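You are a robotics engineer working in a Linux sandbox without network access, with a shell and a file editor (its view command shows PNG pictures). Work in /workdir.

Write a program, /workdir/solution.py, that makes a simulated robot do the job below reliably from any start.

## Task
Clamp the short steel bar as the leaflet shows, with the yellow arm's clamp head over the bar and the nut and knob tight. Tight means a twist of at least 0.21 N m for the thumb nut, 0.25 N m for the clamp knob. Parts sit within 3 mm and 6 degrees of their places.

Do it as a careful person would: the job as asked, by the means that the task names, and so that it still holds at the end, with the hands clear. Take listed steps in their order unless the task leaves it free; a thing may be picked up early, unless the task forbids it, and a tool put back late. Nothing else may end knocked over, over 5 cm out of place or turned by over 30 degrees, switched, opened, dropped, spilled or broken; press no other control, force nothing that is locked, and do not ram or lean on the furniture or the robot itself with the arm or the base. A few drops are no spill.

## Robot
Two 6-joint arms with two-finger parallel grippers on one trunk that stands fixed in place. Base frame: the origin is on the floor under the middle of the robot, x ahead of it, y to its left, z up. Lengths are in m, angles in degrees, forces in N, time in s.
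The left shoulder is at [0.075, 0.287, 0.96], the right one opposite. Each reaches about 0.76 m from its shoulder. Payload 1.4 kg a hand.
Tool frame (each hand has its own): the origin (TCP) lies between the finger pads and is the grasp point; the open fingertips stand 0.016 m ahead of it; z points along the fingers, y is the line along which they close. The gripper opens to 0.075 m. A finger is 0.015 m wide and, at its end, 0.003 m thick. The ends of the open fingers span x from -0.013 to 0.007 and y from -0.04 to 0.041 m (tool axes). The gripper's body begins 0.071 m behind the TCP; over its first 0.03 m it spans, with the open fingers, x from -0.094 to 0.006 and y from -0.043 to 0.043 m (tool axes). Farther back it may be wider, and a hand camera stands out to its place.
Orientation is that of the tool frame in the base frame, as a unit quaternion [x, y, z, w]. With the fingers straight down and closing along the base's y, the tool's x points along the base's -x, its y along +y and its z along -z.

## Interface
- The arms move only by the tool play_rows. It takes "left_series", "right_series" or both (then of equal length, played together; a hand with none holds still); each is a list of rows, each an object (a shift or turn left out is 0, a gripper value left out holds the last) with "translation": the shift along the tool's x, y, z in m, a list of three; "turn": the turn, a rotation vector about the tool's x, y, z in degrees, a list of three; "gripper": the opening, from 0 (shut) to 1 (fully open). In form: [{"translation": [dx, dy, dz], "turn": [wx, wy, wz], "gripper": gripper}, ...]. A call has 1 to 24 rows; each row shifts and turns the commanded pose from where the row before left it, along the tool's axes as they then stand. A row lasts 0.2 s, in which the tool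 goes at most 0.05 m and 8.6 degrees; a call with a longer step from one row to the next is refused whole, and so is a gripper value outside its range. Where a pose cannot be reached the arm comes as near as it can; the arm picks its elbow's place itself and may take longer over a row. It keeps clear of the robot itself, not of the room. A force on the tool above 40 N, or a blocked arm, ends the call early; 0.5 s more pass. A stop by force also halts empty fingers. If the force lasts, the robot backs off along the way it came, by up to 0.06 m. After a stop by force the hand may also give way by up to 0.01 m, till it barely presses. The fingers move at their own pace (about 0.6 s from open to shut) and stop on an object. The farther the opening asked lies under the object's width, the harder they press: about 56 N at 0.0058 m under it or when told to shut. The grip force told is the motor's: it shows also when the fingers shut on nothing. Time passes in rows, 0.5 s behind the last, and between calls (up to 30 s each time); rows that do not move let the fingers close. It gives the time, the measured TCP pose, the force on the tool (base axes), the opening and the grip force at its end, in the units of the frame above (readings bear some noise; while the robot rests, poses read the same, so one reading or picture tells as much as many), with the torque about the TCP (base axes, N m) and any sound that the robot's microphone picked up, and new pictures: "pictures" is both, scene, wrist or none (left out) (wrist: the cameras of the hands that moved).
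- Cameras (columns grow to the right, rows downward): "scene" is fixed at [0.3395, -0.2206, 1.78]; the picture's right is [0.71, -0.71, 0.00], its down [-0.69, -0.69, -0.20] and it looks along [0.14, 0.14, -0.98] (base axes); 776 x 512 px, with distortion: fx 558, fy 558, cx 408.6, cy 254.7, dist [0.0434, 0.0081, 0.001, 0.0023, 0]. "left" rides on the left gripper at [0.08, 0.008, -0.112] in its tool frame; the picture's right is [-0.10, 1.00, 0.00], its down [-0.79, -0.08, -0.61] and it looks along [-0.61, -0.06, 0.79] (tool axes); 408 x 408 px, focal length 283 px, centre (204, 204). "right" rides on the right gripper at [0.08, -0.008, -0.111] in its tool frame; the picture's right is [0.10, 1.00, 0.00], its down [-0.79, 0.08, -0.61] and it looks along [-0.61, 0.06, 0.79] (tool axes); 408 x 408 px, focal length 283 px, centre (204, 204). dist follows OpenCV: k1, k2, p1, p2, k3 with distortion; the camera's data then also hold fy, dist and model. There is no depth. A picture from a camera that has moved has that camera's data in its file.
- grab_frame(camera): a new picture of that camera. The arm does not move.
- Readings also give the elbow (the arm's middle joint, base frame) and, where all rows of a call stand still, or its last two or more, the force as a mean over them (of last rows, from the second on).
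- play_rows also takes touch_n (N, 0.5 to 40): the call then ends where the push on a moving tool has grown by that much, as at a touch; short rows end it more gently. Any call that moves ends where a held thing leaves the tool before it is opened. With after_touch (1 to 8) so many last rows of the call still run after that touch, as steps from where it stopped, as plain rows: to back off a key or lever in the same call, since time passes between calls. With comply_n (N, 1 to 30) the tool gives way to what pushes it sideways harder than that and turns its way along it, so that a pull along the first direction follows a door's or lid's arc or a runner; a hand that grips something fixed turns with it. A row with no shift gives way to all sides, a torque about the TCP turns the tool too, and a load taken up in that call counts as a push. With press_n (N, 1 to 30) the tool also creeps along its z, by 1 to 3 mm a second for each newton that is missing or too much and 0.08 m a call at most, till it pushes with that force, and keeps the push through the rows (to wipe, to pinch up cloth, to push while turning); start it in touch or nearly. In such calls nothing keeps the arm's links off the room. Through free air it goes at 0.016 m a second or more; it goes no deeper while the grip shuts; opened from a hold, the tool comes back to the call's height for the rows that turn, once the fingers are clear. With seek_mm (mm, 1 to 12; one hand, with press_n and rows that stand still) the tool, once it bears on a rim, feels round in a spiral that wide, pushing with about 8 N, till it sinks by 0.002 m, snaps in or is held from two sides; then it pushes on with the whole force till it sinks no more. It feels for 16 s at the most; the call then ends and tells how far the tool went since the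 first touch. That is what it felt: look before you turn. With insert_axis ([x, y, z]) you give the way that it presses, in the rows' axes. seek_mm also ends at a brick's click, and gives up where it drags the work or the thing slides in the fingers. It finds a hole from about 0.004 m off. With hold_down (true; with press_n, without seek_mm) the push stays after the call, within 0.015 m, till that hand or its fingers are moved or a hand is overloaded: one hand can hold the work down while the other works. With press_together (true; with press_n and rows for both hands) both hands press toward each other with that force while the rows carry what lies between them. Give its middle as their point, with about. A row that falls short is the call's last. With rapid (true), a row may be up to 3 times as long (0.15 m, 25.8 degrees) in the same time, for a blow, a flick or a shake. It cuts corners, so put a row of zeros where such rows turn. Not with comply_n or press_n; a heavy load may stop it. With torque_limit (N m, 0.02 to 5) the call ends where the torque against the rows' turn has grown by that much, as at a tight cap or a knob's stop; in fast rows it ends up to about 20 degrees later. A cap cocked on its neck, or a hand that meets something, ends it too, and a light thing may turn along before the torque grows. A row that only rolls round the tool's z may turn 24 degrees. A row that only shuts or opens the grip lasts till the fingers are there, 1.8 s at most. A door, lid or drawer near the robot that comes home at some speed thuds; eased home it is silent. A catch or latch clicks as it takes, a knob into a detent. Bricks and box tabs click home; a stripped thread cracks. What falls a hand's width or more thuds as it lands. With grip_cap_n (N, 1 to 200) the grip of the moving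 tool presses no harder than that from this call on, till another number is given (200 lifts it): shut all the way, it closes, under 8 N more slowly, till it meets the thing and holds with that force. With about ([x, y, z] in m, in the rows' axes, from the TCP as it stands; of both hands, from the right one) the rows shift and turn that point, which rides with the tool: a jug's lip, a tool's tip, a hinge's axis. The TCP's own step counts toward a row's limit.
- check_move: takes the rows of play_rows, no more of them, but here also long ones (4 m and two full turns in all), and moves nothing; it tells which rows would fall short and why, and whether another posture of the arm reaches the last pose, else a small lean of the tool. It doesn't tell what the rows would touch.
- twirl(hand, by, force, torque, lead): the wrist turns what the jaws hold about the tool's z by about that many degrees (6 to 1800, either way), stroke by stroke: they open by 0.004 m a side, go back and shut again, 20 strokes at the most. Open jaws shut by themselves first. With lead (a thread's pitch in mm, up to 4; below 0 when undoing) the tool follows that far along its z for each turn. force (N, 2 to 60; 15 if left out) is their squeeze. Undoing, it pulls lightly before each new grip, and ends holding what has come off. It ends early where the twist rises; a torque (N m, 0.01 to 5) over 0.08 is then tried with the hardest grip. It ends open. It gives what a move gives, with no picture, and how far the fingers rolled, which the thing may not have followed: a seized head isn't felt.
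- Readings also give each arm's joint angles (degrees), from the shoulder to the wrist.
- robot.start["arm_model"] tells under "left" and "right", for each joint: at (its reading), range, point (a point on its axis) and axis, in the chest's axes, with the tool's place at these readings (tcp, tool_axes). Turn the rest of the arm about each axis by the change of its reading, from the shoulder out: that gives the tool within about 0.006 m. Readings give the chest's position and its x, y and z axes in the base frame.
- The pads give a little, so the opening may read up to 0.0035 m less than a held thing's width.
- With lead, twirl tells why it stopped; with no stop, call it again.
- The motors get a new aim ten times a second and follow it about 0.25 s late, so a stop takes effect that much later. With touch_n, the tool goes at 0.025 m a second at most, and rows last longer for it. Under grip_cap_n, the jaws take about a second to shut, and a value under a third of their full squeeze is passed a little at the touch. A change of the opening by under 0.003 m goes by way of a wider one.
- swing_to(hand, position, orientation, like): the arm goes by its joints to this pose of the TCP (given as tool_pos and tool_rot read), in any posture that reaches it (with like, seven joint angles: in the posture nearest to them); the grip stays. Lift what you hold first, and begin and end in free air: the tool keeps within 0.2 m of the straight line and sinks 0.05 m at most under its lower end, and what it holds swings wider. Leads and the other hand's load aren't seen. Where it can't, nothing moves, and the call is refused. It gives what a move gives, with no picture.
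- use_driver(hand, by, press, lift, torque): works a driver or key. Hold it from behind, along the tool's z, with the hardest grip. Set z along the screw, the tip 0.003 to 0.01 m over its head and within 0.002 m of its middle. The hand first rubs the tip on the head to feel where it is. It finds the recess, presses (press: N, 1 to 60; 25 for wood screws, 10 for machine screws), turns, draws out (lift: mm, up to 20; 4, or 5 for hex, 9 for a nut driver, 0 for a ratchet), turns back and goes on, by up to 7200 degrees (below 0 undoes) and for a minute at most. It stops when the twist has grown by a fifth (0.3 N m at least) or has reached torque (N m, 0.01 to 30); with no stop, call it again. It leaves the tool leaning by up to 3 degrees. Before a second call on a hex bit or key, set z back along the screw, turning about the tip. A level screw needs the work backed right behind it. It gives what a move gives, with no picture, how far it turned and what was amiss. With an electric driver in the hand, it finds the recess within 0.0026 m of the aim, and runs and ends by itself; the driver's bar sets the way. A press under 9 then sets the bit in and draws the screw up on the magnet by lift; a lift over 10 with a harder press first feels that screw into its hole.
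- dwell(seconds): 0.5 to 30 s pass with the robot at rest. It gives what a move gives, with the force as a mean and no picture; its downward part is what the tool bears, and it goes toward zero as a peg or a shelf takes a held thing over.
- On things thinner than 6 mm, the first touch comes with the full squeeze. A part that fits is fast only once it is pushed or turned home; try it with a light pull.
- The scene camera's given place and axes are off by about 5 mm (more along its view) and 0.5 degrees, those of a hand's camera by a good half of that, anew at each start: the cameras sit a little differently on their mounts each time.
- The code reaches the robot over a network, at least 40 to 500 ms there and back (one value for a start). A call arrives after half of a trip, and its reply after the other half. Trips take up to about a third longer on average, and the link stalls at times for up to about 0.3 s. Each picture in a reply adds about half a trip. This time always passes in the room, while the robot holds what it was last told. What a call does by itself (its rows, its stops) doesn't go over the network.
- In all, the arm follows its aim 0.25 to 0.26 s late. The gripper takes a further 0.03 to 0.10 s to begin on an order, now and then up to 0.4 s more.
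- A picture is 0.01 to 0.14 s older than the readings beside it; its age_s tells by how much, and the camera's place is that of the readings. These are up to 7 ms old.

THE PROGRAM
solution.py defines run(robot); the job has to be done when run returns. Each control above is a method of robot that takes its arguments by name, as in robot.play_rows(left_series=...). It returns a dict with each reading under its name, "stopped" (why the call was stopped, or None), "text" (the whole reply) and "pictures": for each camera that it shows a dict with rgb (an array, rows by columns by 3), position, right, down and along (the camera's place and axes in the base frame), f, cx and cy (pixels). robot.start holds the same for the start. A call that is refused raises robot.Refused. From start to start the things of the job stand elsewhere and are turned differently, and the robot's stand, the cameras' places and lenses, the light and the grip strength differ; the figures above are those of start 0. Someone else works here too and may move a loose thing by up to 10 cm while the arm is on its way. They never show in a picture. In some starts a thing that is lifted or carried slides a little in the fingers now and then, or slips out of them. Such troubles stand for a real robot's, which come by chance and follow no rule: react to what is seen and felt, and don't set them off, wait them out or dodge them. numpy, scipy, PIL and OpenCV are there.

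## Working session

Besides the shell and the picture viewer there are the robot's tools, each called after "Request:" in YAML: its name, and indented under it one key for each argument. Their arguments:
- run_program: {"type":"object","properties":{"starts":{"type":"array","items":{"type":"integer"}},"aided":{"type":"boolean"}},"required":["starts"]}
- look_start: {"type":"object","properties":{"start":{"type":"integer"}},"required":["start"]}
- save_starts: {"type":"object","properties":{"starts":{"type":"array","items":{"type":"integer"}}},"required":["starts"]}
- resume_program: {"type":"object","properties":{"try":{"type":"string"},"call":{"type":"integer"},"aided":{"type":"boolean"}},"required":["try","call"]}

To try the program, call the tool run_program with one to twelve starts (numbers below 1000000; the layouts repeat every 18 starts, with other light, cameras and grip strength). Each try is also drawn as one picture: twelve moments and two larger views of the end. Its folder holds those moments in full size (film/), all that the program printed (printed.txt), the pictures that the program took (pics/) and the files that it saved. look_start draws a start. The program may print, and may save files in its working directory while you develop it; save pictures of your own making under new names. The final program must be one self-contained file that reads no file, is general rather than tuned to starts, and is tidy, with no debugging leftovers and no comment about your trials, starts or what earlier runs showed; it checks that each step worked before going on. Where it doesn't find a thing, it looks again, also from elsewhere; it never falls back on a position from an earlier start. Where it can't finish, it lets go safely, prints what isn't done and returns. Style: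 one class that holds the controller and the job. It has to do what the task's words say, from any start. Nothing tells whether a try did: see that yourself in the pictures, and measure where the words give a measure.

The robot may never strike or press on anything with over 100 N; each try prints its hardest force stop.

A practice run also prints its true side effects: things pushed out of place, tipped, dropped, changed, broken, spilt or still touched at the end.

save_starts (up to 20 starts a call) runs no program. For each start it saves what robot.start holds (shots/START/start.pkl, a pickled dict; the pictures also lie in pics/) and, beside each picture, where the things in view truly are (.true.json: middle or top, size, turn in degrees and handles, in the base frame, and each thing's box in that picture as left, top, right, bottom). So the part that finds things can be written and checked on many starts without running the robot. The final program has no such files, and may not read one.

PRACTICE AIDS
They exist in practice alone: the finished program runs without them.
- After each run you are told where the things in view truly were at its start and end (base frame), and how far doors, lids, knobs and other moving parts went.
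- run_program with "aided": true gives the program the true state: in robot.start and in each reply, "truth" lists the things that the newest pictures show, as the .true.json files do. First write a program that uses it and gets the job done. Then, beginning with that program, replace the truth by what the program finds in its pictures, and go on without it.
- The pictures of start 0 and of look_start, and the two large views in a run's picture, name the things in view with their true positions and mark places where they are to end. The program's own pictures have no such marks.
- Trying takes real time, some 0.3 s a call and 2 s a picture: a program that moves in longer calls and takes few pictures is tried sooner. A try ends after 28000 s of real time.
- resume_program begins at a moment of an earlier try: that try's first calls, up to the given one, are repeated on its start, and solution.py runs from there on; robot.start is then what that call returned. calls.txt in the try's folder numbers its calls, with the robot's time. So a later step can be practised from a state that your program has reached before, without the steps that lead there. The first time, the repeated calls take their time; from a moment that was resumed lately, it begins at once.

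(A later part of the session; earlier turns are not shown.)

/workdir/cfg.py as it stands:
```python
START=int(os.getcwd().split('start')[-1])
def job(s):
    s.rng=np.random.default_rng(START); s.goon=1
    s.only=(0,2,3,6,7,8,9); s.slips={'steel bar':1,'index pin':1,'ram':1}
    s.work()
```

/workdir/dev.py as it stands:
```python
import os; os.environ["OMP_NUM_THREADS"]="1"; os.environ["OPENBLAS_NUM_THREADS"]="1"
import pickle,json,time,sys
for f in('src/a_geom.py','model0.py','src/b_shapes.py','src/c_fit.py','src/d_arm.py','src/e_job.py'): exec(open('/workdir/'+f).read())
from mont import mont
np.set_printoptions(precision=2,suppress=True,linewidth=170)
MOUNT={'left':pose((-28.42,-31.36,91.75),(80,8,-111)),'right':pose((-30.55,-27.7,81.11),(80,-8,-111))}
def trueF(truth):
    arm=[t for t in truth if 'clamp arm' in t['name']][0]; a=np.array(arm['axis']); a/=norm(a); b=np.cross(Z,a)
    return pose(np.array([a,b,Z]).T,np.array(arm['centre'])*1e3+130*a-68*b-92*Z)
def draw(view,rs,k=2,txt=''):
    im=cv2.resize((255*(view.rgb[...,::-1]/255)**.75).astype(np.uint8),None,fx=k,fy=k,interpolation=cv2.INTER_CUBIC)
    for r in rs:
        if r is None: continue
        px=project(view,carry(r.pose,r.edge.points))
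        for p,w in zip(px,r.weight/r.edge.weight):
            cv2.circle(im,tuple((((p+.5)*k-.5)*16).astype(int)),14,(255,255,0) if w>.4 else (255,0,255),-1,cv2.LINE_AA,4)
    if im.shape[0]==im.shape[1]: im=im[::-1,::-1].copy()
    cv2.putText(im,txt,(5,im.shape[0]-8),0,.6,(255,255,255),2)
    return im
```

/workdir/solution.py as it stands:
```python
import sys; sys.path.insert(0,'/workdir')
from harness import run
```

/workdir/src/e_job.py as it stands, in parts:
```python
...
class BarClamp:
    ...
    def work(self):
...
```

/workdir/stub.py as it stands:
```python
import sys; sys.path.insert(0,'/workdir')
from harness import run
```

```bash
cd /workdir && sed -n 780,1160p src/e_job.py
```

```text
        self.settle(hand, self.holding(hand, where), level, 1.5)

    def bring(self, hand, where):
        self.travel(hand, self.holding(hand, where))
        self.observe(hand)

    def height(self, hand, goal):
        return (self.load(hand) - goal)[2, 3]

    def scrub(self, hand, goal, depth, steps, press):
        """Presses the held part down lightly and urges it this way and that; True once it has sunk to a depth."""
        for step in range(steps):
            off = (self.load(hand) - goal)[:3, 3]
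            if off[2] < depth:
                return True
            aside = pose(Z * 137.5 * step)[:3, 0] * 0.3 * step
            way = (aside - off) * (1, 1, 0)
            self.coax(hand, self.holding(hand, shift(*aside[:2], off[2] - 1) @ goal),
                      (0.5 + 0.15 * step) * way / max(norm(way), 1) - (press + 0.2 * step) * Z)
        return self.height(hand, goal) < depth

    def hops(self, hand, goal):
        """The goal, and poses beside it where it may truly lie."""
        sight = pose(Z * heading((goal - self.camera(hand))[:3, 3]))
        return [shift(*carry(sight, (*hop, 0))) @ goal for hop in HOPS]

    def sink(self, hand, goal, mouth):
        """Lowers the held part into a close fit that begins so far above its goal; gives the goal as it was felt."""
        for hop, aim in enumerate(self.hops(hand, goal)):
            if hop:
                self.slide(hand, shift(z=5) @ self.tool(hand), 4)
                self.poise(hand, shift(z=mouth + 3) @ aim)
            self.slide(hand, self.holding(hand, shift(z=mouth - 5) @ aim), 2, force=-0.5 * Z)
            if self.scrub(hand, aim, mouth - 2.4, 6, 2):
                self.bear(hand, shift(*(self.load(hand) - goal)[:2, 3], max(mouth - 7, 0)) @ goal)
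                if self.height(hand, goal) < mouth - 2.2:
                    return shift(*(self.load(hand) - goal)[:2, 3]) @ goal
        raise Stuck(f"the {hand.held.part.name} does not go in")

    def bear(self, hand, goal):
        """Takes the held part the last of the way down."""
        self.slide(hand, self.holding(hand, shift(z=-2) @ goal), 3, force=-0.5 * Z)
        for push in (1, 2, 3, 4):
            if self.height(hand, goal) > 1:
                self.coax(hand, self.holding(hand, goal), -push * Z)
        self.observe(hand)

    def set_down(self, hand, goal):
        self.bring(hand, shift(z=22) @ goal)
        self.poise(hand, shift(z=4) @ goal, 1)
        self.bear(hand, goal)

    def insert(self, hand, goal, mouths, short=0):
        """Takes the held part through the mouths of its fits to its goal, or to so many mm short of it."""
        self.bring(hand, shift(z=mouths[0] + 22) @ goal)
        self.poise(hand, shift(z=mouths[0] + 3) @ goal)
        for mouth in mouths:
            goal = self.sink(hand, goal, mouth)
        for _ in range(3):
            if self.height(hand, goal) < short + 2.3:
                return
            self.bear(hand, goal)
        raise Stuck(f"the {hand.held.part.name} does not go home")

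    def lay_bar(self, hand, goal):
        """Brings the bar down beside the end stop, then along to it, and into the vees."""
        self.bring(hand, shift(0, 6, 30) @ goal)
        self.poise(hand, shift(0, 6, 4) @ goal, 1)
        self.poise(hand, shift(z=3) @ goal)
        self.bear(hand, goal)

    def put_back(self, hand):
        """Sets the held part down where it was taken from."""
        held = hand.held
        if not self.lift(hand):
            return
        if self.over_holder(held.home[:3, 3]) and held.home[2, 3] < 10:
            with suppress(Stuck):
                self.insert(hand, held.home, [HOLDER_TOP - held.home[2, 3]])
        else:
            self.set_down(hand, held.home)
        self.release(hand)

    def sits(self, hand, part, goal):
        """Whether the hand's picture shows a part at its goal."""
        middle, part.pose = pose(at=part.kind.middle), goal
        found = self.sight(hand, part.kind.solids, goal, spread(3, 2, middle), 3)
        if found is None or found.share < 0.28 * part.kind.contrast:
            return False
        off = twist_between(goal @ middle, self.camera(hand) @ found.pose @ middle)
        return norm(off[:3]) < 4 and norm(off[3:]) < 2.6 and self.coverage(hand, part, found.pose).share > 0.5

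    def confirm(self, hand, part, goal):
        """Looks whether a part that has been let go lies at its goal; if that doesn't show, again from elsewhere."""
        for distance in (200, 240):
            if self.sits(hand, part, goal):
                return True
            part.pose = None
            self.look_at(carry(goal, part.kind.middle), distance, [hand], skip=(distance - 200) // 8, scan=False)
        return self.sits(hand, part, goal)

    def release(self, hand):
        """Eases the arm, opens the fingers and lifts them clear."""
        held, hand.held = hand.held, None
        held.part.pose = self.camera(hand) @ held.seen
        self.let_go(hand, held.grip.width + 18)

    def let_go(self, hand, opening):
        self.play(hand, [hand.angles])
        self.jaws(hand, opening)
        self.slide(hand, shift(z=HOVER) @ self.tool(hand), picture=True)
        self.sight_fixture(hand)

    def reach(self, hand, tool, opening):
        """Brings the open fingers down round a thing that is fast on the fixture."""
        self.travel(hand, shift(z=HOVER) @ tool, opening)
        self.sight_fixture(hand)
        self.slide(hand, shift(z=30) @ tool)
        self.settle(hand, shift(z=28) @ tool, 2.5, 3)
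        self.sight_fixture(hand)
        if not self.settle(hand, shift(z=28) @ tool, 4, 6):
            raise Trouble("a hand does not get to where it has to work")
        self.slide(hand, shift(z=2) @ tool, picture=True)

    def gauge(self, hand, solids, where, axis):
        """The pose of a thing that can only have moved along one axis; as it was, if the thing is not made out."""
        self.sight_fixture(hand)
        leeway = spread((0.3, 0.3, 0.01), 0.4 + 1.6 * axis)
        found = self.sight(hand, solids, where, leeway, 3)
        if not found or found.share < 0.25:
            return where
        self.learn(hand, found, where, leeway)
        return pose(at=axis * (self.camera(hand) @ found.pose - where)[:3, 3]) @ where

    # ------------------------------------------------------------ screwing

    def swung(self, hand, tool):
        """How far the hand has turned clockwise from a pose."""
        return wrapped(-heading((self.tool(hand) @ inv(tool))[:3, 0]) - 90) + 90

    def swing(self, hand, axis, tool, angle, **options):
        """Turns the hand about the upright axis of a pose, till it stands so many degrees clockwise from `tool`."""
        now = self.swung(hand, tool)
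        angles = np.linspace(now, angle, 2 + int(abs(angle - now) / 10))[1:]
        return self.glide(hand, [self.angles(hand, about(axis, a) @ tool) for a in angles], 30, **options)

    def start_thread(self, hand, goal):
        """Sets the held nut or knob on the top of its thread and turns it till a light pull no longer lifts it."""
        self.bring(hand, shift(z=30) @ goal)
        for aim in self.hops(hand, goal):
            self.poise(hand, shift(z=4) @ aim)
            self.scrub(hand, aim, 0.5, 7, 1.5)
            tool = self.holding(hand, shift(z=self.height(hand, aim)) @ aim)
            self.swing(hand, aim, tool, FIRST_STROKE, force=-1.5 * Z)
            before = hand.angles
            self.slide(hand, shift(z=8) @ self.tool(hand), 3, force=1.5 * Z, picture=True)
            self.observe(hand)
            if self.height(hand, goal) < 3.5:
                return self.play(hand, [before] * 2)
            self.swing(hand, aim, shift(z=8) @ tool, 0)
        raise Stuck(f"the {hand.held.part.name} does not take on its thread")

    def stroke_plan(self, part, sweeps, care):
        """The hand, its grip and the angle that suit best for turning a part on its thread.

        `care` weighs the torque that the friction of the arm's own joints takes up."""
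        options = []
        for hand in self.hands:
            angles = angles_for(inv(self.shoulder(hand)) @ part.pose @ part.kind.tools)
            drag = np.abs(angles - np.roll(angles, 1, 1)) @ (FRICTION / SOFTNESS) / 10
            work = self.grasps(hand, part, part.pose, 20, (0, -8)) + care * drag
            coming = self.grasps(hand, part, part.pose, 20, (HOVER,))
            for sweep in sweeps:
                costs = self.swept(work, sweep) + 0.3 * coming + 300 / sweep + hand.parked
                best = np.unravel_index(costs.argmin(), costs.shape)
                options.append(Record(cost=costs[best], hand=hand, sweep=sweep, tool=part.kind.tools[best],
                                      opening=part.kind.grips[best[0]].width + 20))
        stroke = min(options, key=lambda o: o.cost)
        if stroke.cost == np.inf:
            raise Trouble(f"no hand can turn the {part.name}")
        return stroke

    def run_down(self, part, stroke, seat):
        """One light stroke; True if the part has met its seat."""
        self.jaws(stroke.hand, 0, squeeze=15)
        free = self.swing(stroke.hand, part.pose, part.pose @ stroke.tool, stroke.sweep, force=-0.5 * Z, torque_limit=0.2)
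        return not free and part.pose[2, 3] < seat + 2.5

    def cinch(self, part, stroke, seat):
        """One hard stroke, twisting more and more; True once the wrist has twice felt the full torque on the seat."""
        hand, felt = stroke.hand, 0
        self.jaws(hand, 0)
        tool = self.tool(hand)
        for torque in np.minimum(np.arange(0.5, 3, 0.1), 1.15):
            angle = self.swung(hand, tool)
            aim = self.lead(hand, self.angles(hand, about(part.pose, angle) @ tool), torque=-torque * Z)
            if angle > stroke.sweep or not self.play(hand, [aim] * 3):
                break
            arm = self.fixture[:3, :3] @ (self.tool(hand) - part.pose)[:3, 3] / 1000
            twist = self.reply[hand.name + "_moment"][2] + np.cross(arm, self.reply[hand.name + "_wrist_force"])[2]
            felt = felt + 1 if twist > TIGHT else 0
            if felt == 2 or twist > 1.5 * TIGHT:
                return part.pose[2, 3] < seat + 2.5
        return False

    def turn_till(self, done, part, stroke, seat, most):
        """Takes a fresh grip for stroke after stroke, of so many degrees in all, till one of them does it."""
        hand = stroke.hand
        self.reach(hand, part.pose @ stroke.tool, stroke.opening)
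        for _ in range(most // stroke.sweep):
            part.pose = self.gauge(hand, part.kind.solids, part.pose, Z)
            self.settle(hand, part.pose @ stroke.tool, 2, 1.5, 3)
            if done(part, stroke, seat):
                return self.let_go(hand, stroke.opening)
            self.play(hand, [hand.angles])
            self.jaws(hand, stroke.opening)
            self.swing(hand, part.pose, part.pose @ stroke.tool, 0, picture=True)
        raise Trouble(f"the {part.name} does not get tight")

    # ------------------------------------------------------------ the job

    def move_part(self, part, move, put, drop):
        """Makes one planned move; True if the part then sits at its goal."""
        hand = move.hand
        if not self.pick(part, move):
            return False
        try:
            (put if move.direct else self.set_down)(hand, move.target)
            self.release(hand)
        except Stuck:
            self.put_back(hand)
            return False
        except Dropped:
            if not move.direct or norm((part.last - move.target[:3, 3])[:2]) > 20:
                raise
        if move.direct and self.confirm(hand, part, shift(z=-drop) @ move.target):
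            return True
        part.pose, part.astray = move.rest, True
        if move.direct or norm(twist_between(move.rest, move.target)[:3]) > 7 or not self.track(hand, part):
            self.lose(part, move.rest)
        return False

    def install(self, part, goal, put, drop=0, sweep=0):
        """Fetches a part and puts it at its goal, or lets it drop the last bit.

        Begins again where the part is lost, dropped or badly seated."""
        goal = shift(z=drop) @ goal
        for hand in self.hands:
            hand.shunned = []
        for _ in range(20):
            self.search(part)
            move = self.plan(part, goal, sweep, 22) or self.plan(part, goal, sweep, 15)
            if move is None:
                self.rake(part)
                continue
            try:
                part.seated = self.move_part(part, move, put, drop)
            except Dropped:
                self.scan(move.hand)
            if part.seated:
                return
        raise Trouble(f"the {part.name} is not in its place")

    def fit_in(self, part, goal, mouths, drop=0):
        self.install(part, goal, partial(self.insert, mouths=np.array(mouths) - drop, short=drop), drop)

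    def screw_on(self, part, top, seat):
        """Starts a part on its thread, runs it down to its seat and tightens it."""
        self.install(part, top, self.start_thread, sweep=FIRST_STROKE)
        self.turn_till(self.run_down, part, self.stroke_plan(part, (40, 60, 90, 120, 150, 160), 0.5), seat, 4000)
        self.turn_till(self.cinch, part, self.stroke_plan(part, (30,), 15), seat, 800)

    def drag_arm(self, hand, tool):
        """Moves the gripped arm along the bridge to its station, with as much force as its friction asks for."""
        push = 4 * np.sign(-self.carriage[0, 3])
        for _ in range(20):
            way, before = -self.carriage[0, 3], self.tool(hand)
            if abs(way) < 0.4:
                return
            if abs(way) > 25:
                self.slide(hand, shift(-3 * np.sign(way)) @ tool, 8, force=push * X)
            else:
                self.coax(hand, shift(np.clip(way, -5, 5)) @ before, push * X)
            self.carriage = shift((self.tool(hand) - before)[0, 3]) @ self.carriage
            self.carriage = self.gauge(hand, CARRIAGE, self.carriage, X)
            left = -self.carriage[0, 3]
            if left * way < 0:
                push *= -0.7
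            elif abs(way - left) < 0.4 * min(abs(way), 5):
                push = np.clip(push + np.sign(left) * (0.5 + 0.15 * min(abs(left), 5)), -15, 15)

    def slide_arm(self):
        """Takes the yellow arm by its beam and slides it between the white marks."""
        tools = np.array([grip(HANDLE, closing, lean, 23).tool for closing in (0, 180) for lean in LEANS])
        for _ in range(4):
            self.frame, costs = FIXTURE, 0
            for x in (0, self.station / 2, self.station):
                self.carriage = shift(x)
                costs += np.array([self.costs(hand, shift(x) @ tools, 45, HANDLE + x * X, rises=(0, HOVER))
                                   for hand in self.hands])
            side, best = np.unravel_index(costs.argmin(), costs.shape)
            hand = self.hands[side]
            self.reach(hand, self.carriage @ tools[best], 45)
            self.carriage = self.gauge(hand, CARRIAGE, self.carriage, X)
            self.settle(hand, self.carriage @ tools[best], 1.5, 2)
            self.jaws(hand, 0)
            self.drag_arm(hand, tools[best])
            self.let_go(hand, 45)
            self.station, self.carriage = self.gauge(hand, CARRIAGE, self.carriage, X)[0, 3], None
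            self.frame = FIXTURE + carriage_solids(self.station)
            if abs(self.station) < 1:
                return
        raise Trouble("the clamp arm is not between its marks")

    def survey(self):
        """Finds the fixture, and lets each hand learn its own place by it."""
        self.find_fixture()
        for hand in self.hands:
            if hand.view is not None:
                self.scan(hand)
        for hand in reversed(self.hands):
            for skip in (0, 4, 8):
                self.look_at(np.array([-50 - 90 * hand.side, 0, 30]), 340, [hand], skip)
                if hand.placed:
                    break

    def gather(self):
        """Finds the small parts, and draws out those that no hand can grip, while the fixture is still bare."""
        for part in map(self.part, ("thumb nut", "clamp knob")):
            with suppress(Trouble):
                for _ in range(4):
                    self.search(part)
                    if min(self.grasps(hand, part, part.pose, 15).min() for hand in self.hands) < np.inf:
                        break
                    self.rake(part)

    def steps(self):
        """The leaflet's steps in their order, each with what it is to bring about."""
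        far, near, stop, nut, bar, pin, ram, knob, *_ = self.parts
        return [("fixture found", self.survey),
                ("parts within reach", self.gather),
                ("far vee block in its pocket", lambda: self.fit_in(far, shift(0, 38, PLATE_TOP), [4.5])),
                ("near vee block in its pocket", lambda: self.fit_in(near, shift(0, -38, PLATE_TOP), [4.5])),
                ("end stop on its stud and dowel", lambda: self.fit_in(stop, shift(0, -94, PLATE_TOP), [35, 14])),
                ("thumb nut tight", lambda: self.screw_on(nut, shift(0, STUD, 45.4), 38.3)),
                ("bar in the vees at the stop", lambda: self.install(bar, shift(0, -2, VEES), self.lay_bar)),
                ("clamp arm between its marks", self.slide_arm),
                ("index pin in", lambda: self.fit_in(pin, shift(self.station, PIN_HOLE, 86.2), [30, 17.8])),
                ("ram in the clamp head", lambda: self.fit_in(ram, shift(self.station, 0, 55.4), [61.4], drop=7)),
                ("clamp knob tight", lambda: self.screw_on(knob, shift(self.station, 0, 113.6), 106.3))]

    def stand_clear(self):
        """Sets down what a hand still holds, lets go and takes both hands out of the way."""
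        for hand in sorted(self.hands, key=lambda h: h.parked):
            with suppress(Trouble, self.robot.Refused):
                if hand.held:
                    self.put_back(hand)
            with suppress(Trouble, self.robot.Refused):
                if not hand.parked:
                    hand.held = None
                    self.let_go(hand, min(hand.opening + 15, 75))
                    self.park(hand)

    def work(self):
        steps = self.steps()
        try:
            while steps:
                steps[0][1]()
                steps.pop(0)
        except (Trouble, self.robot.Refused) as trouble:
            print(f"Stopped: {trouble}. Not done: {'; '.join(name for name, _ in steps)}.")
        else:
            print("The bar is clamped.")
        finally:
            self.stand_clear()


def run(robot):
    BarClamp(robot).work()
```

```bash
cd /workdir && cat harness.py; cat ev o sm m
```

```text
"""Development wrapper: logs, overlay pictures, checkpoints.  cfg.py says what to do."""
from dev import *
import functools, traceback
class Proxy:
    def __init__(s, robot, log): s.r=robot; s.start=robot.start; s.Refused=robot.Refused; s.n=0; s.log=log
    def __getattr__(s,k):
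        f=getattr(s.r,k)
        def g(**kw):
            try: r=f(**kw)
            except s.Refused as e: s.log(f'REFUSED {k} {e}'); raise
            s.n+=1; s.truth=r.get('truth'); r['_call']=k; r['_kw']=kw; return r
        return g
def fmt(x):
    if isinstance(x,np.ndarray):
        if x.shape==(4,4): return '<%.1f %.1f %.1f y%.0f t%.0f>'%(*x[:3,3],heading(x[:3,0]),np.degrees(np.arccos(min(1,abs(x[2,2])))))
        return str(x.round(1)) if x.size<9 else '[..]'
    if isinstance(x,Record):
        if hasattr(x,'name'): return x.name
        if hasattr(x,'direct'): return f'move({x.hand.name} lean{x.grip.lean} w{x.grip.width} cost{x.cost:.1f} to{fmt(x.target)} {"direct" if x.direct else "relay"})'
        if hasattr(x,'way'): return f'rake({x.hand.name} cost{x.cost:.1f} way{fmt(x.way)} {fmt(x.tool)})'
        if hasattr(x,'sweep'): return f'stroke({x.hand.name} cost{x.cost:.1f} sweep{x.sweep} {fmt(x.tool)})'
        if hasattr(x,'share'): return 'fit(%.2f %.0f)'%(x.share,getattr(x,'matched',0))
        return 'rec'
    if isinstance(x,float): return '%.2f'%x
    if isinstance(x,(list,tuple)): return '['+','.join(fmt(i) for i in x[:4])+']'
    if callable(x): return 'fn'
    return str(x)
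NAMES={'steel bar':'short steel bar','ram':'small ram'}
QUIET={'take','told_tool','shoulder','misreading','tool','mount','camera','angles','sensitivity','learn','bodies','own_bodies','surroundings','view','masks','sight','leeway','levelled','coverage','try_pose','floor','headings','obstacles','gaps','costs','grasps','play','glide','line','new_hand','part','spot','jaws','slide','load','holding','carried','ways','rest_height','guesses','other','observe','lead','coax','check_grip','lose','base','hops','sits','scrub','move_part','let_go','bring','release','gauge','height','swing','swung','swept','fits_at','steps','work','fit_in','run_down','loosely','perches','approach','route','over_holder','seats','patches'}
class Dev(BarClamp):
    def __init__(s,robot,verbose=1):
        s.f=open('out.txt','w',buffering=1); s.g=open('replies.txt','w',buffering=1); s.depth=0; s.F=None; s.truth={}; s.verbose=verbose; s.base_n=0; s.t0=time.process_time()
        os.makedirs('dbg',exist_ok=True); os.makedirs('ck',exist_ok=True)
        super().__init__(Proxy(robot,s.log))
    def log(s,*a): print(' '*s.depth+' '.join(fmt(x) for x in a),file=s.f)
    def n(s): return s.robot.n+s.base_n
    def overlay(s,h):
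        v=h.view; k=2
        im=cv2.resize((255*(v.rgb[...,::-1]/255)**.75).astype(np.uint8),None,fx=k,fy=k,interpolation=cv2.INTER_CUBIC)
        bs=s.surroundings(h); up=s.camera(h)[2,:3]
        for i,(so,T) in enumerate(bs):
            if not len(so) or so[0].colour=='hand': continue
            try: e=outline(v,so,T,bs[:i]+bs[i+1:],up)
            except Exception: continue
            for p in project(v,carry(T,e.points)): cv2.circle(im,tuple((((p+.5)*k-.5)*16).astype(int)),12,(255,255,0),-1,cv2.LINE_AA,4)
        im=im[::-1,::-1].copy(); cv2.putText(im,f'{s.n()} {h.name}',(5,20),0,.7,(255,255,255),2)
        cv2.imwrite(f'dbg/{s.n():04d}{h.name[0]}.jpg',im)
        s.save(f'v{s.n():04d}{h.name[0]}',h)
    def take(s,r):
        if hasattr(s,'parts'):
            s.n_=s.robot.n; s.robot.n-=1
            for h in s.hands:
                if h.view is not None: s.overlay(h)
            s.robot.n=s.n_
        super().take(r)
        tr=s.robot.truth if s.robot.n else r.get('truth')
        if tr:
            th=tr['things'] if isinstance(tr,dict) else tr
            if s.F is None and any('clamp arm' in t['name'] and t['now']==0 for t in th): s.F=trueF(th)
            s.truth=th
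        if '_call' in r and not r.get('_seen'):
            r['_seen']=True; print('#',s.n(),r['_call'],json.dumps(r['_kw'],default=str)[:3000],'\n',r['text'],file=s.g)
            extra=[l for l in r['text'].split('\n') if 'joints allow' not in l and 'head pan' not in l and 'stops so far' not in l and not l.startswith(('clock','left_','right_','chest')) and l.strip() and 'picture' not in l.lower()]
            kw={k:v for k,v in r['_kw'].items() if k not in('left_series','right_series','pictures','position','orientation','hand','camera')}
            if r['stopped'] or kw or s.verbose>=2 or r['_call'] not in ('play_rows','grab_frame'):
                hn=r['_kw'].get('hand') or r['_kw'].get('camera') or ('left' if 'left_series' in r['_kw'] else 'right'); h=s.hands[hn=='right']
                s.log(f'#{s.n()} {r["_call"]}',kw or '',s.tool(h),'F',np.array(r[hn+'_wrist_force']),'w%.1f'%h.opening,r['stopped'] or '',' | '.join(extra)[:300])
            elif extra: s.log(f'#{s.n()}',' | '.join(extra)[:200])
        return r
    def true_error(s,part,T):
        """estimate minus truth"""
        if s.F is None: return ''
        c=carry(T,part.kind.middle); ts=[t for t in s.truth if t['name']==NAMES.get(part.name,part.name)]
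        if not ts: return ''
        t=min(ts,key=lambda t:norm(carry(inv(s.F),np.array(t['centre'])*1e3)-c)); tc=carry(inv(s.F),np.array(t['centre'])*1e3)
        return 'true %s y%.0f t%d err %s'%(tc.round(1),wrapped(t['yaw']-heading(s.F[:3,0])),t['tilt'],(c-tc).round(1))
    def accept(s,h,p,f):
        super().accept(h,p,f); s.log('=',p,p.pose,'up%.0f sh%.2f cov%.2f ev%.0f'%(np.degrees(np.arccos(p.pose[2,2].clip(-1,1))),f.share,f.cover.share,f.evidence),s.true_error(p,p.pose))
    def play(s,h,path,*a,**k):
        todo=getattr(s,'drops',{})
        if h.held and len(path)>=6 and not k.get('torque_limit') and todo.get(h.held.part.name) and s.rng.random()<.6:
            todo[h.held.part.name]-=1; n=s.rng.integers(3,len(path)+1); poses=frames([h.aim,*path[:n]])[-1]
            rows=[r for A,B in zip(poses,poses[1:]) for r in rows_between(A,B)][:22]; h.aim=path[n-1]
            rows[-2]['gripper']=1.; s.take(s.robot.play_rows(**{h.name+'_series':rows},pictures='none')); s.anchor(h)
            s.log('FORCED DROP',h.held.part,s.load(h)); s.check_grip(h,False)
        q=h.angles; r=super().play(h,path,*a,**k)
        if getattr(s,'cinching',None) is not None: s.log(f'cinch #{s.n()} M',str(np.array(s.reply[h.name+'_moment'])),'F',np.array(s.reply[h.name+'_wrist_force']),'hd %.1f'%heading(s.tool(h)[:3,1]))
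        if s.verbose==1.5: s.log(f'#{s.n()}',s.tool(h)[:3,3],'aim-q',str((path[-1]-h.angles).round(2)),'dq',str((h.angles-q).round(2)),'F',np.array(s.reply[h.name+'_wrist_force']))
        return r
    def lift(s,h):
        todo=getattr(s,'slips',{})
        if todo.get(h.held.part.name):
            todo[h.held.part.name]-=1; s.slide(h,shift(z=HOVER)@s.tool(h))
            s.take(s.robot.play_rows(**{h.name+'_series':[{'gripper':1.},{},{}]},pictures='none'))
            s.log('FORCED SLIP',h.held.part,s.load(h)); s.check_grip(h,False)
        r=super().lift(h); todo=getattr(s,'tumbles',{})
        if r and todo.get(h.held.part.name):
            todo[h.held.part.name]-=1; T=s.tool(h); best=None
            for a in s.rng.permutation([-80,-65,-50,50,65,80]):
                U=shift(z=10)@T@pose(Y*a)
                if s.costs(h,U[None],30,T[:3,3])[0]<np.inf: best=U; break
            if best is not None: s.slide(h,best)
            s.take(s.robot.play_rows(**{h.name+'_series':[{'gripper':1.},{},{}]},pictures='none'))
            s.log('FORCED TUMBLE',h.held.part,s.load(h)); s.check_grip(h,False)
        return r
    def identify(s,p):
        super().identify(p)
        if p.pose is None: s.log('IDENT PHANTOM',p,p.phantoms[-1],s.true_error(p,shift(*p.phantoms[-1])))
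        else: s.log('IDENT',p,p.pose,'up%.0f'%np.degrees(np.arccos(p.pose[2,2].clip(-1,1))),s.true_error(p,p.pose))
    def spot(s,h,p):
        r=super().spot(h,p)
        if p.astray and r: s.log('spot',p,*['%s u%.0f ev%.1f;'%(carry(f.where,p.kind.middle).round(),np.degrees(np.arccos(f.where[2,2].clip(-1,1))),f.evidence) for f in r[:3]])
        return r
    def learn(s,h,f,where,*a):
        t=s.tool(h); super().learn(h,f,where,*a)
        if not a: s.log('fix',f,'tool moved',s.tool(h)[:3,3]-t[:3,3])
    def sight_load(s,h,*a,**k):
        r=super().sight_load(h,*a,**k); T=s.camera(h)@h.held.seen
        s.log('load',T,'inhand',twist_between(inv(h.held.grip.tool),s.mount(h)@h.held.seen),'w%.1f'%h.opening,s.true_error(h.held.part,T)); return r
    def gauge(s,h,solids,where,axis):
        r=super().gauge(h,solids,where,axis); t=''
        if solids is CARRIAGE: t=[round(x['now']*1e3-130,2) for x in s.truth if 'clamp arm' in x['name']]
        else: t=s.true_error([p for p in s.parts if p.kind.solids is solids][0],r)
        s.log(f'gauge @{s.n()}',where[:3,3],'->',r[:3,3],'MISSED' if r is where else '',t); return r
    def sits(s,h,p,goal):
        r=super().sits(h,p,goal); m=pose(at=p.kind.middle); f=s.sight(h,p.kind.solids,goal,spread(3,2,m),3)
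        s.log(f'sits {r} @{s.n()}',f,f and twist_between(goal@m,s.camera(h)@f.pose@m),s.true_error(p,goal)); return r
    def scrub(s,h,goal,depth,*a):
        n=s.n(); r=super().scrub(h,goal,depth,*a); s.log(f'scrub {r} {s.n()-n} steps @{s.n()} depth {depth:.1f}',(s.load(h)-goal)[:3,3]); return r
    def steps(s):
        def go(name,f):
            try: f()
            except Exception as e: s.log('Trouble',e) if isinstance(e,Trouble) else s.log(traceback.format_exc()); print('FAILED',name,e); (s.stand_clear() if getattr(s,'goon',0) else exec('raise'))
            s.mark(name.replace(' ','_'))
        every=[(name,functools.partial(go,name,f)) for name,f in super().steps()]
        return [x for i,x in enumerate(every) if i in getattr(s,'only',range(99))]
    def cinch(s,part,stroke,seat):
        s.cinching=part; s.log('stroke',stroke.hand,'q',stroke.hand.angles)
        try: return super().cinch(part,stroke,seat)
        finally: s.cinching=None
    def save(s,name,viewer=None):
        def hand(h):
            d=dict(vars(h))
            d['view']=None if h is not viewer else Record(**{k:(v.astype(np.float16) if k=='rgb' else v) for k,v in vars(h.view).items() if k!='masks'})
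            if h.held: d['held']=dict(vars(h.held),part=[p is h.held.part for p in s.parts].index(True))
            return d
        d={k:v for k,v in vars(s).items() if k not in('f','g','robot','hands','parts','reply','depth','verbose','t0','frame','cinching','rng')}
        d.update(base_n=s.n(),_hands=[hand(h) for h in s.hands],_parts=[{k:v for k,v in vars(p).items() if k!='kind'} for p in s.parts],_frame=len(s.frame))
        pickle.dump(d,open(f'ck/{name}.pkl','wb'))
    def restore(s,path):
        d=pickle.load(open(path,'rb'))
        for p,q in zip(s.parts,d.pop('_parts')): vars(p).update(q)
        for h,q in zip(s.hands,d.pop('_hands')):
            vars(h).update(q)
            if h.view is not None: h.view.rgb=h.view.rgb.astype(np.float32)
            if h.held: h.held=Record(**dict(q['held'],part=s.parts[q['held']['part']]))
        n=d.pop("_frame"); d.pop("base",0); vars(s).update(d)
        s.frame=[] if not n else FIXTURE if s.carriage is not None else FIXTURE+carriage_solids(s.station)
    def mark(s,name):
        s.save(name); s.log(f'=== CHECKPOINT {name} call {s.n()} clock {s.reply["clock"]} cpu {time.process_time()-s.t0:.0f}')
def wrap(name,f):
    @functools.wraps(f)
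    def g(s,*a,**k):
        s.log(f'>{name}',*a,*[f'{x}={fmt(y)}' for x,y in k.items()],f'@{s.n()}') if name not in BRIEF else None
        s.depth+=1; t=time.process_time()
        try: r=f(s,*a,**k)
        finally: s.depth-=1
        t=time.process_time()-t
        if name in BRIEF:
            if name=='settle': s.log(f'settle {r} @{s.n()}',s.tool(a[0])[:3,3]-a[1][:3,3])
            elif name=='travel': s.log(f'travel @{s.n()}',a[0],a[1],r)
            elif r is False or t>3: s.log(name,*a[1:2],r,f'@{s.n()} {t:.1f}s')
        elif r is not None or t>3: s.log(f'<{name}',r,f'{t:.1f}s')
        return r
    return g
BRIEF={'settle','travel','accept','sight_fixture','sight_fingers','track','sight_load','scan','anchor','park'}
for name,f in vars(BarClamp).items():
    if callable(f) and not isinstance(f,staticmethod) and not name.startswith('_') and name not in QUIET: setattr(Dev,name,wrap(name,getattr(Dev,name)))
def offline(path):
    class R: start=pickle.load(open('/workdir/shots/0/start.pkl','rb')); Refused=Exception
    cwd=os.getcwd(); os.makedirs('/tmp/off',exist_ok=True); os.chdir('/tmp/off'); s=Dev(R()); os.chdir(cwd); s.f=sys.stdout
    if path: s.restore(path)
    return s
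def run(robot):
    g=dict(globals()); exec(open('/workdir/cfg.py').read(),g)
    start=robot.start
    if g.get('RESUME'):
        class R:
            start=pickle.load(open('/workdir/shots/0/start.pkl','rb')); Refused=robot.Refused
            def __getattr__(s,k): return getattr(robot,k)
        s=Dev(R(),g.get('VERBOSE',1)); s.restore(g['RESUME']); s.reply=start
    else: s=Dev(robot,g.get('VERBOSE',1))
    try: g['job'](s)
    except Exception: s.log(traceback.format_exc()); print(traceback.format_exc().strip().split("\n")[-1][:200])
    for h in s.hands:
        if h.view is not None: s.overlay(h)
    s.mark('end')
#!/bin/bash
# ev n : events of the last n runs
for d in $(ls -d /workdir/runs/* | tail -${1:-1}); do echo "== $d"; grep -E "${P:-FORCED|left the tool|stopped in|out of reach|Error|Trouble|REFUSED|relay\) [0-9]|pick False|sits False|<rake_plan|>put_back|CHECKPOINT end |w7[45]\.[0-9] *$}" $d/out.txt | grep -v "torque_limit" | sed 's/=== CHECKPOINT/CK/; s/^ *//; s/play_rows//' | cut -c1-${W:-110}; done
#!/bin/bash
# o [pattern] : latest run's log from the first line that matches
d=${D:-$(ls -d /workdir/runs/* | tail -1)}; echo $d
awk -v p="${1:-.}" 'f||$0~p{f=1;print}' $d/out.txt | cut -c1-${W:-220} | head -${2:-80}
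#!/bin/bash
# sm n : summary of the last n runs
for d in $(ls -d /workdir/runs/* | tail -${1:-1}); do echo "== $d"; grep -E "${P:-CHECKPOINT|stopped|out of reach|Error|Trouble|Dropped|REFUSED|<plan|pick False|track .* False}" $d/out.txt | sed 's/=== CHECKPOINT/CK/; s/^ *//' | cut -c1-${W:-130}; done
#!/bin/bash
# m cols scale names... : montage of the latest run's overlays
d=${D:-$(ls -d /workdir/runs/* | tail -1)}; c=$1; s=$2; shift; shift; f=""
for n in "$@"; do f="$f $(ls $d/dbg/$(printf %04d $n)*.jpg)"; done
python3 /workdir/mont.py /workdir/v/a.png $c $s $f
```

```bash
cd /workdir && cat > cfg.py <<'E'
def job(s):
    s.work()
E
cp stub.py solution.py; cat dev.py | head -30; df -h /workdir | tail -1; du -sh runs
```

```text
import os; os.environ["OMP_NUM_THREADS"]="1"; os.environ["OPENBLAS_NUM_THREADS"]="1"
import pickle,json,time,sys
for f in('src/a_geom.py','model0.py','src/b_shapes.py','src/c_fit.py','src/d_arm.py','src/e_job.py'): exec(open('/workdir/'+f).read())
from mont import mont
np.set_printoptions(precision=2,suppress=True,linewidth=170)
MOUNT={'left':pose((-28.42,-31.36,91.75),(80,8,-111)),'right':pose((-30.55,-27.7,81.11),(80,-8,-111))}
def trueF(truth):
    arm=[t for t in truth if 'clamp arm' in t['name']][0]; a=np.array(arm['axis']); a/=norm(a); b=np.cross(Z,a)
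    return pose(np.array([a,b,Z]).T,np.array(arm['centre'])*1e3+130*a-68*b-92*Z)
def draw(view,rs,k=2,txt=''):
    im=cv2.resize((255*(view.rgb[...,::-1]/255)**.75).astype(np.uint8),None,fx=k,fy=k,interpolation=cv2.INTER_CUBIC)
    for r in rs:
        if r is None: continue
        px=project(view,carry(r.pose,r.edge.points))
        for p,w in zip(px,r.weight/r.edge.weight):
            cv2.circle(im,tuple((((p+.5)*k-.5)*16).astype(int)),14,(255,255,0) if w>.4 else (255,0,255),-1,cv2.LINE_AA,4)
    if im.shape[0]==im.shape[1]: im=im[::-1,::-1].copy()
    cv2.putText(im,txt,(5,im.shape[0]-8),0,.6,(255,255,255),2)
    return im
/dev/vda        252G  9.9G   72G  13% /
8.2G	runs
```

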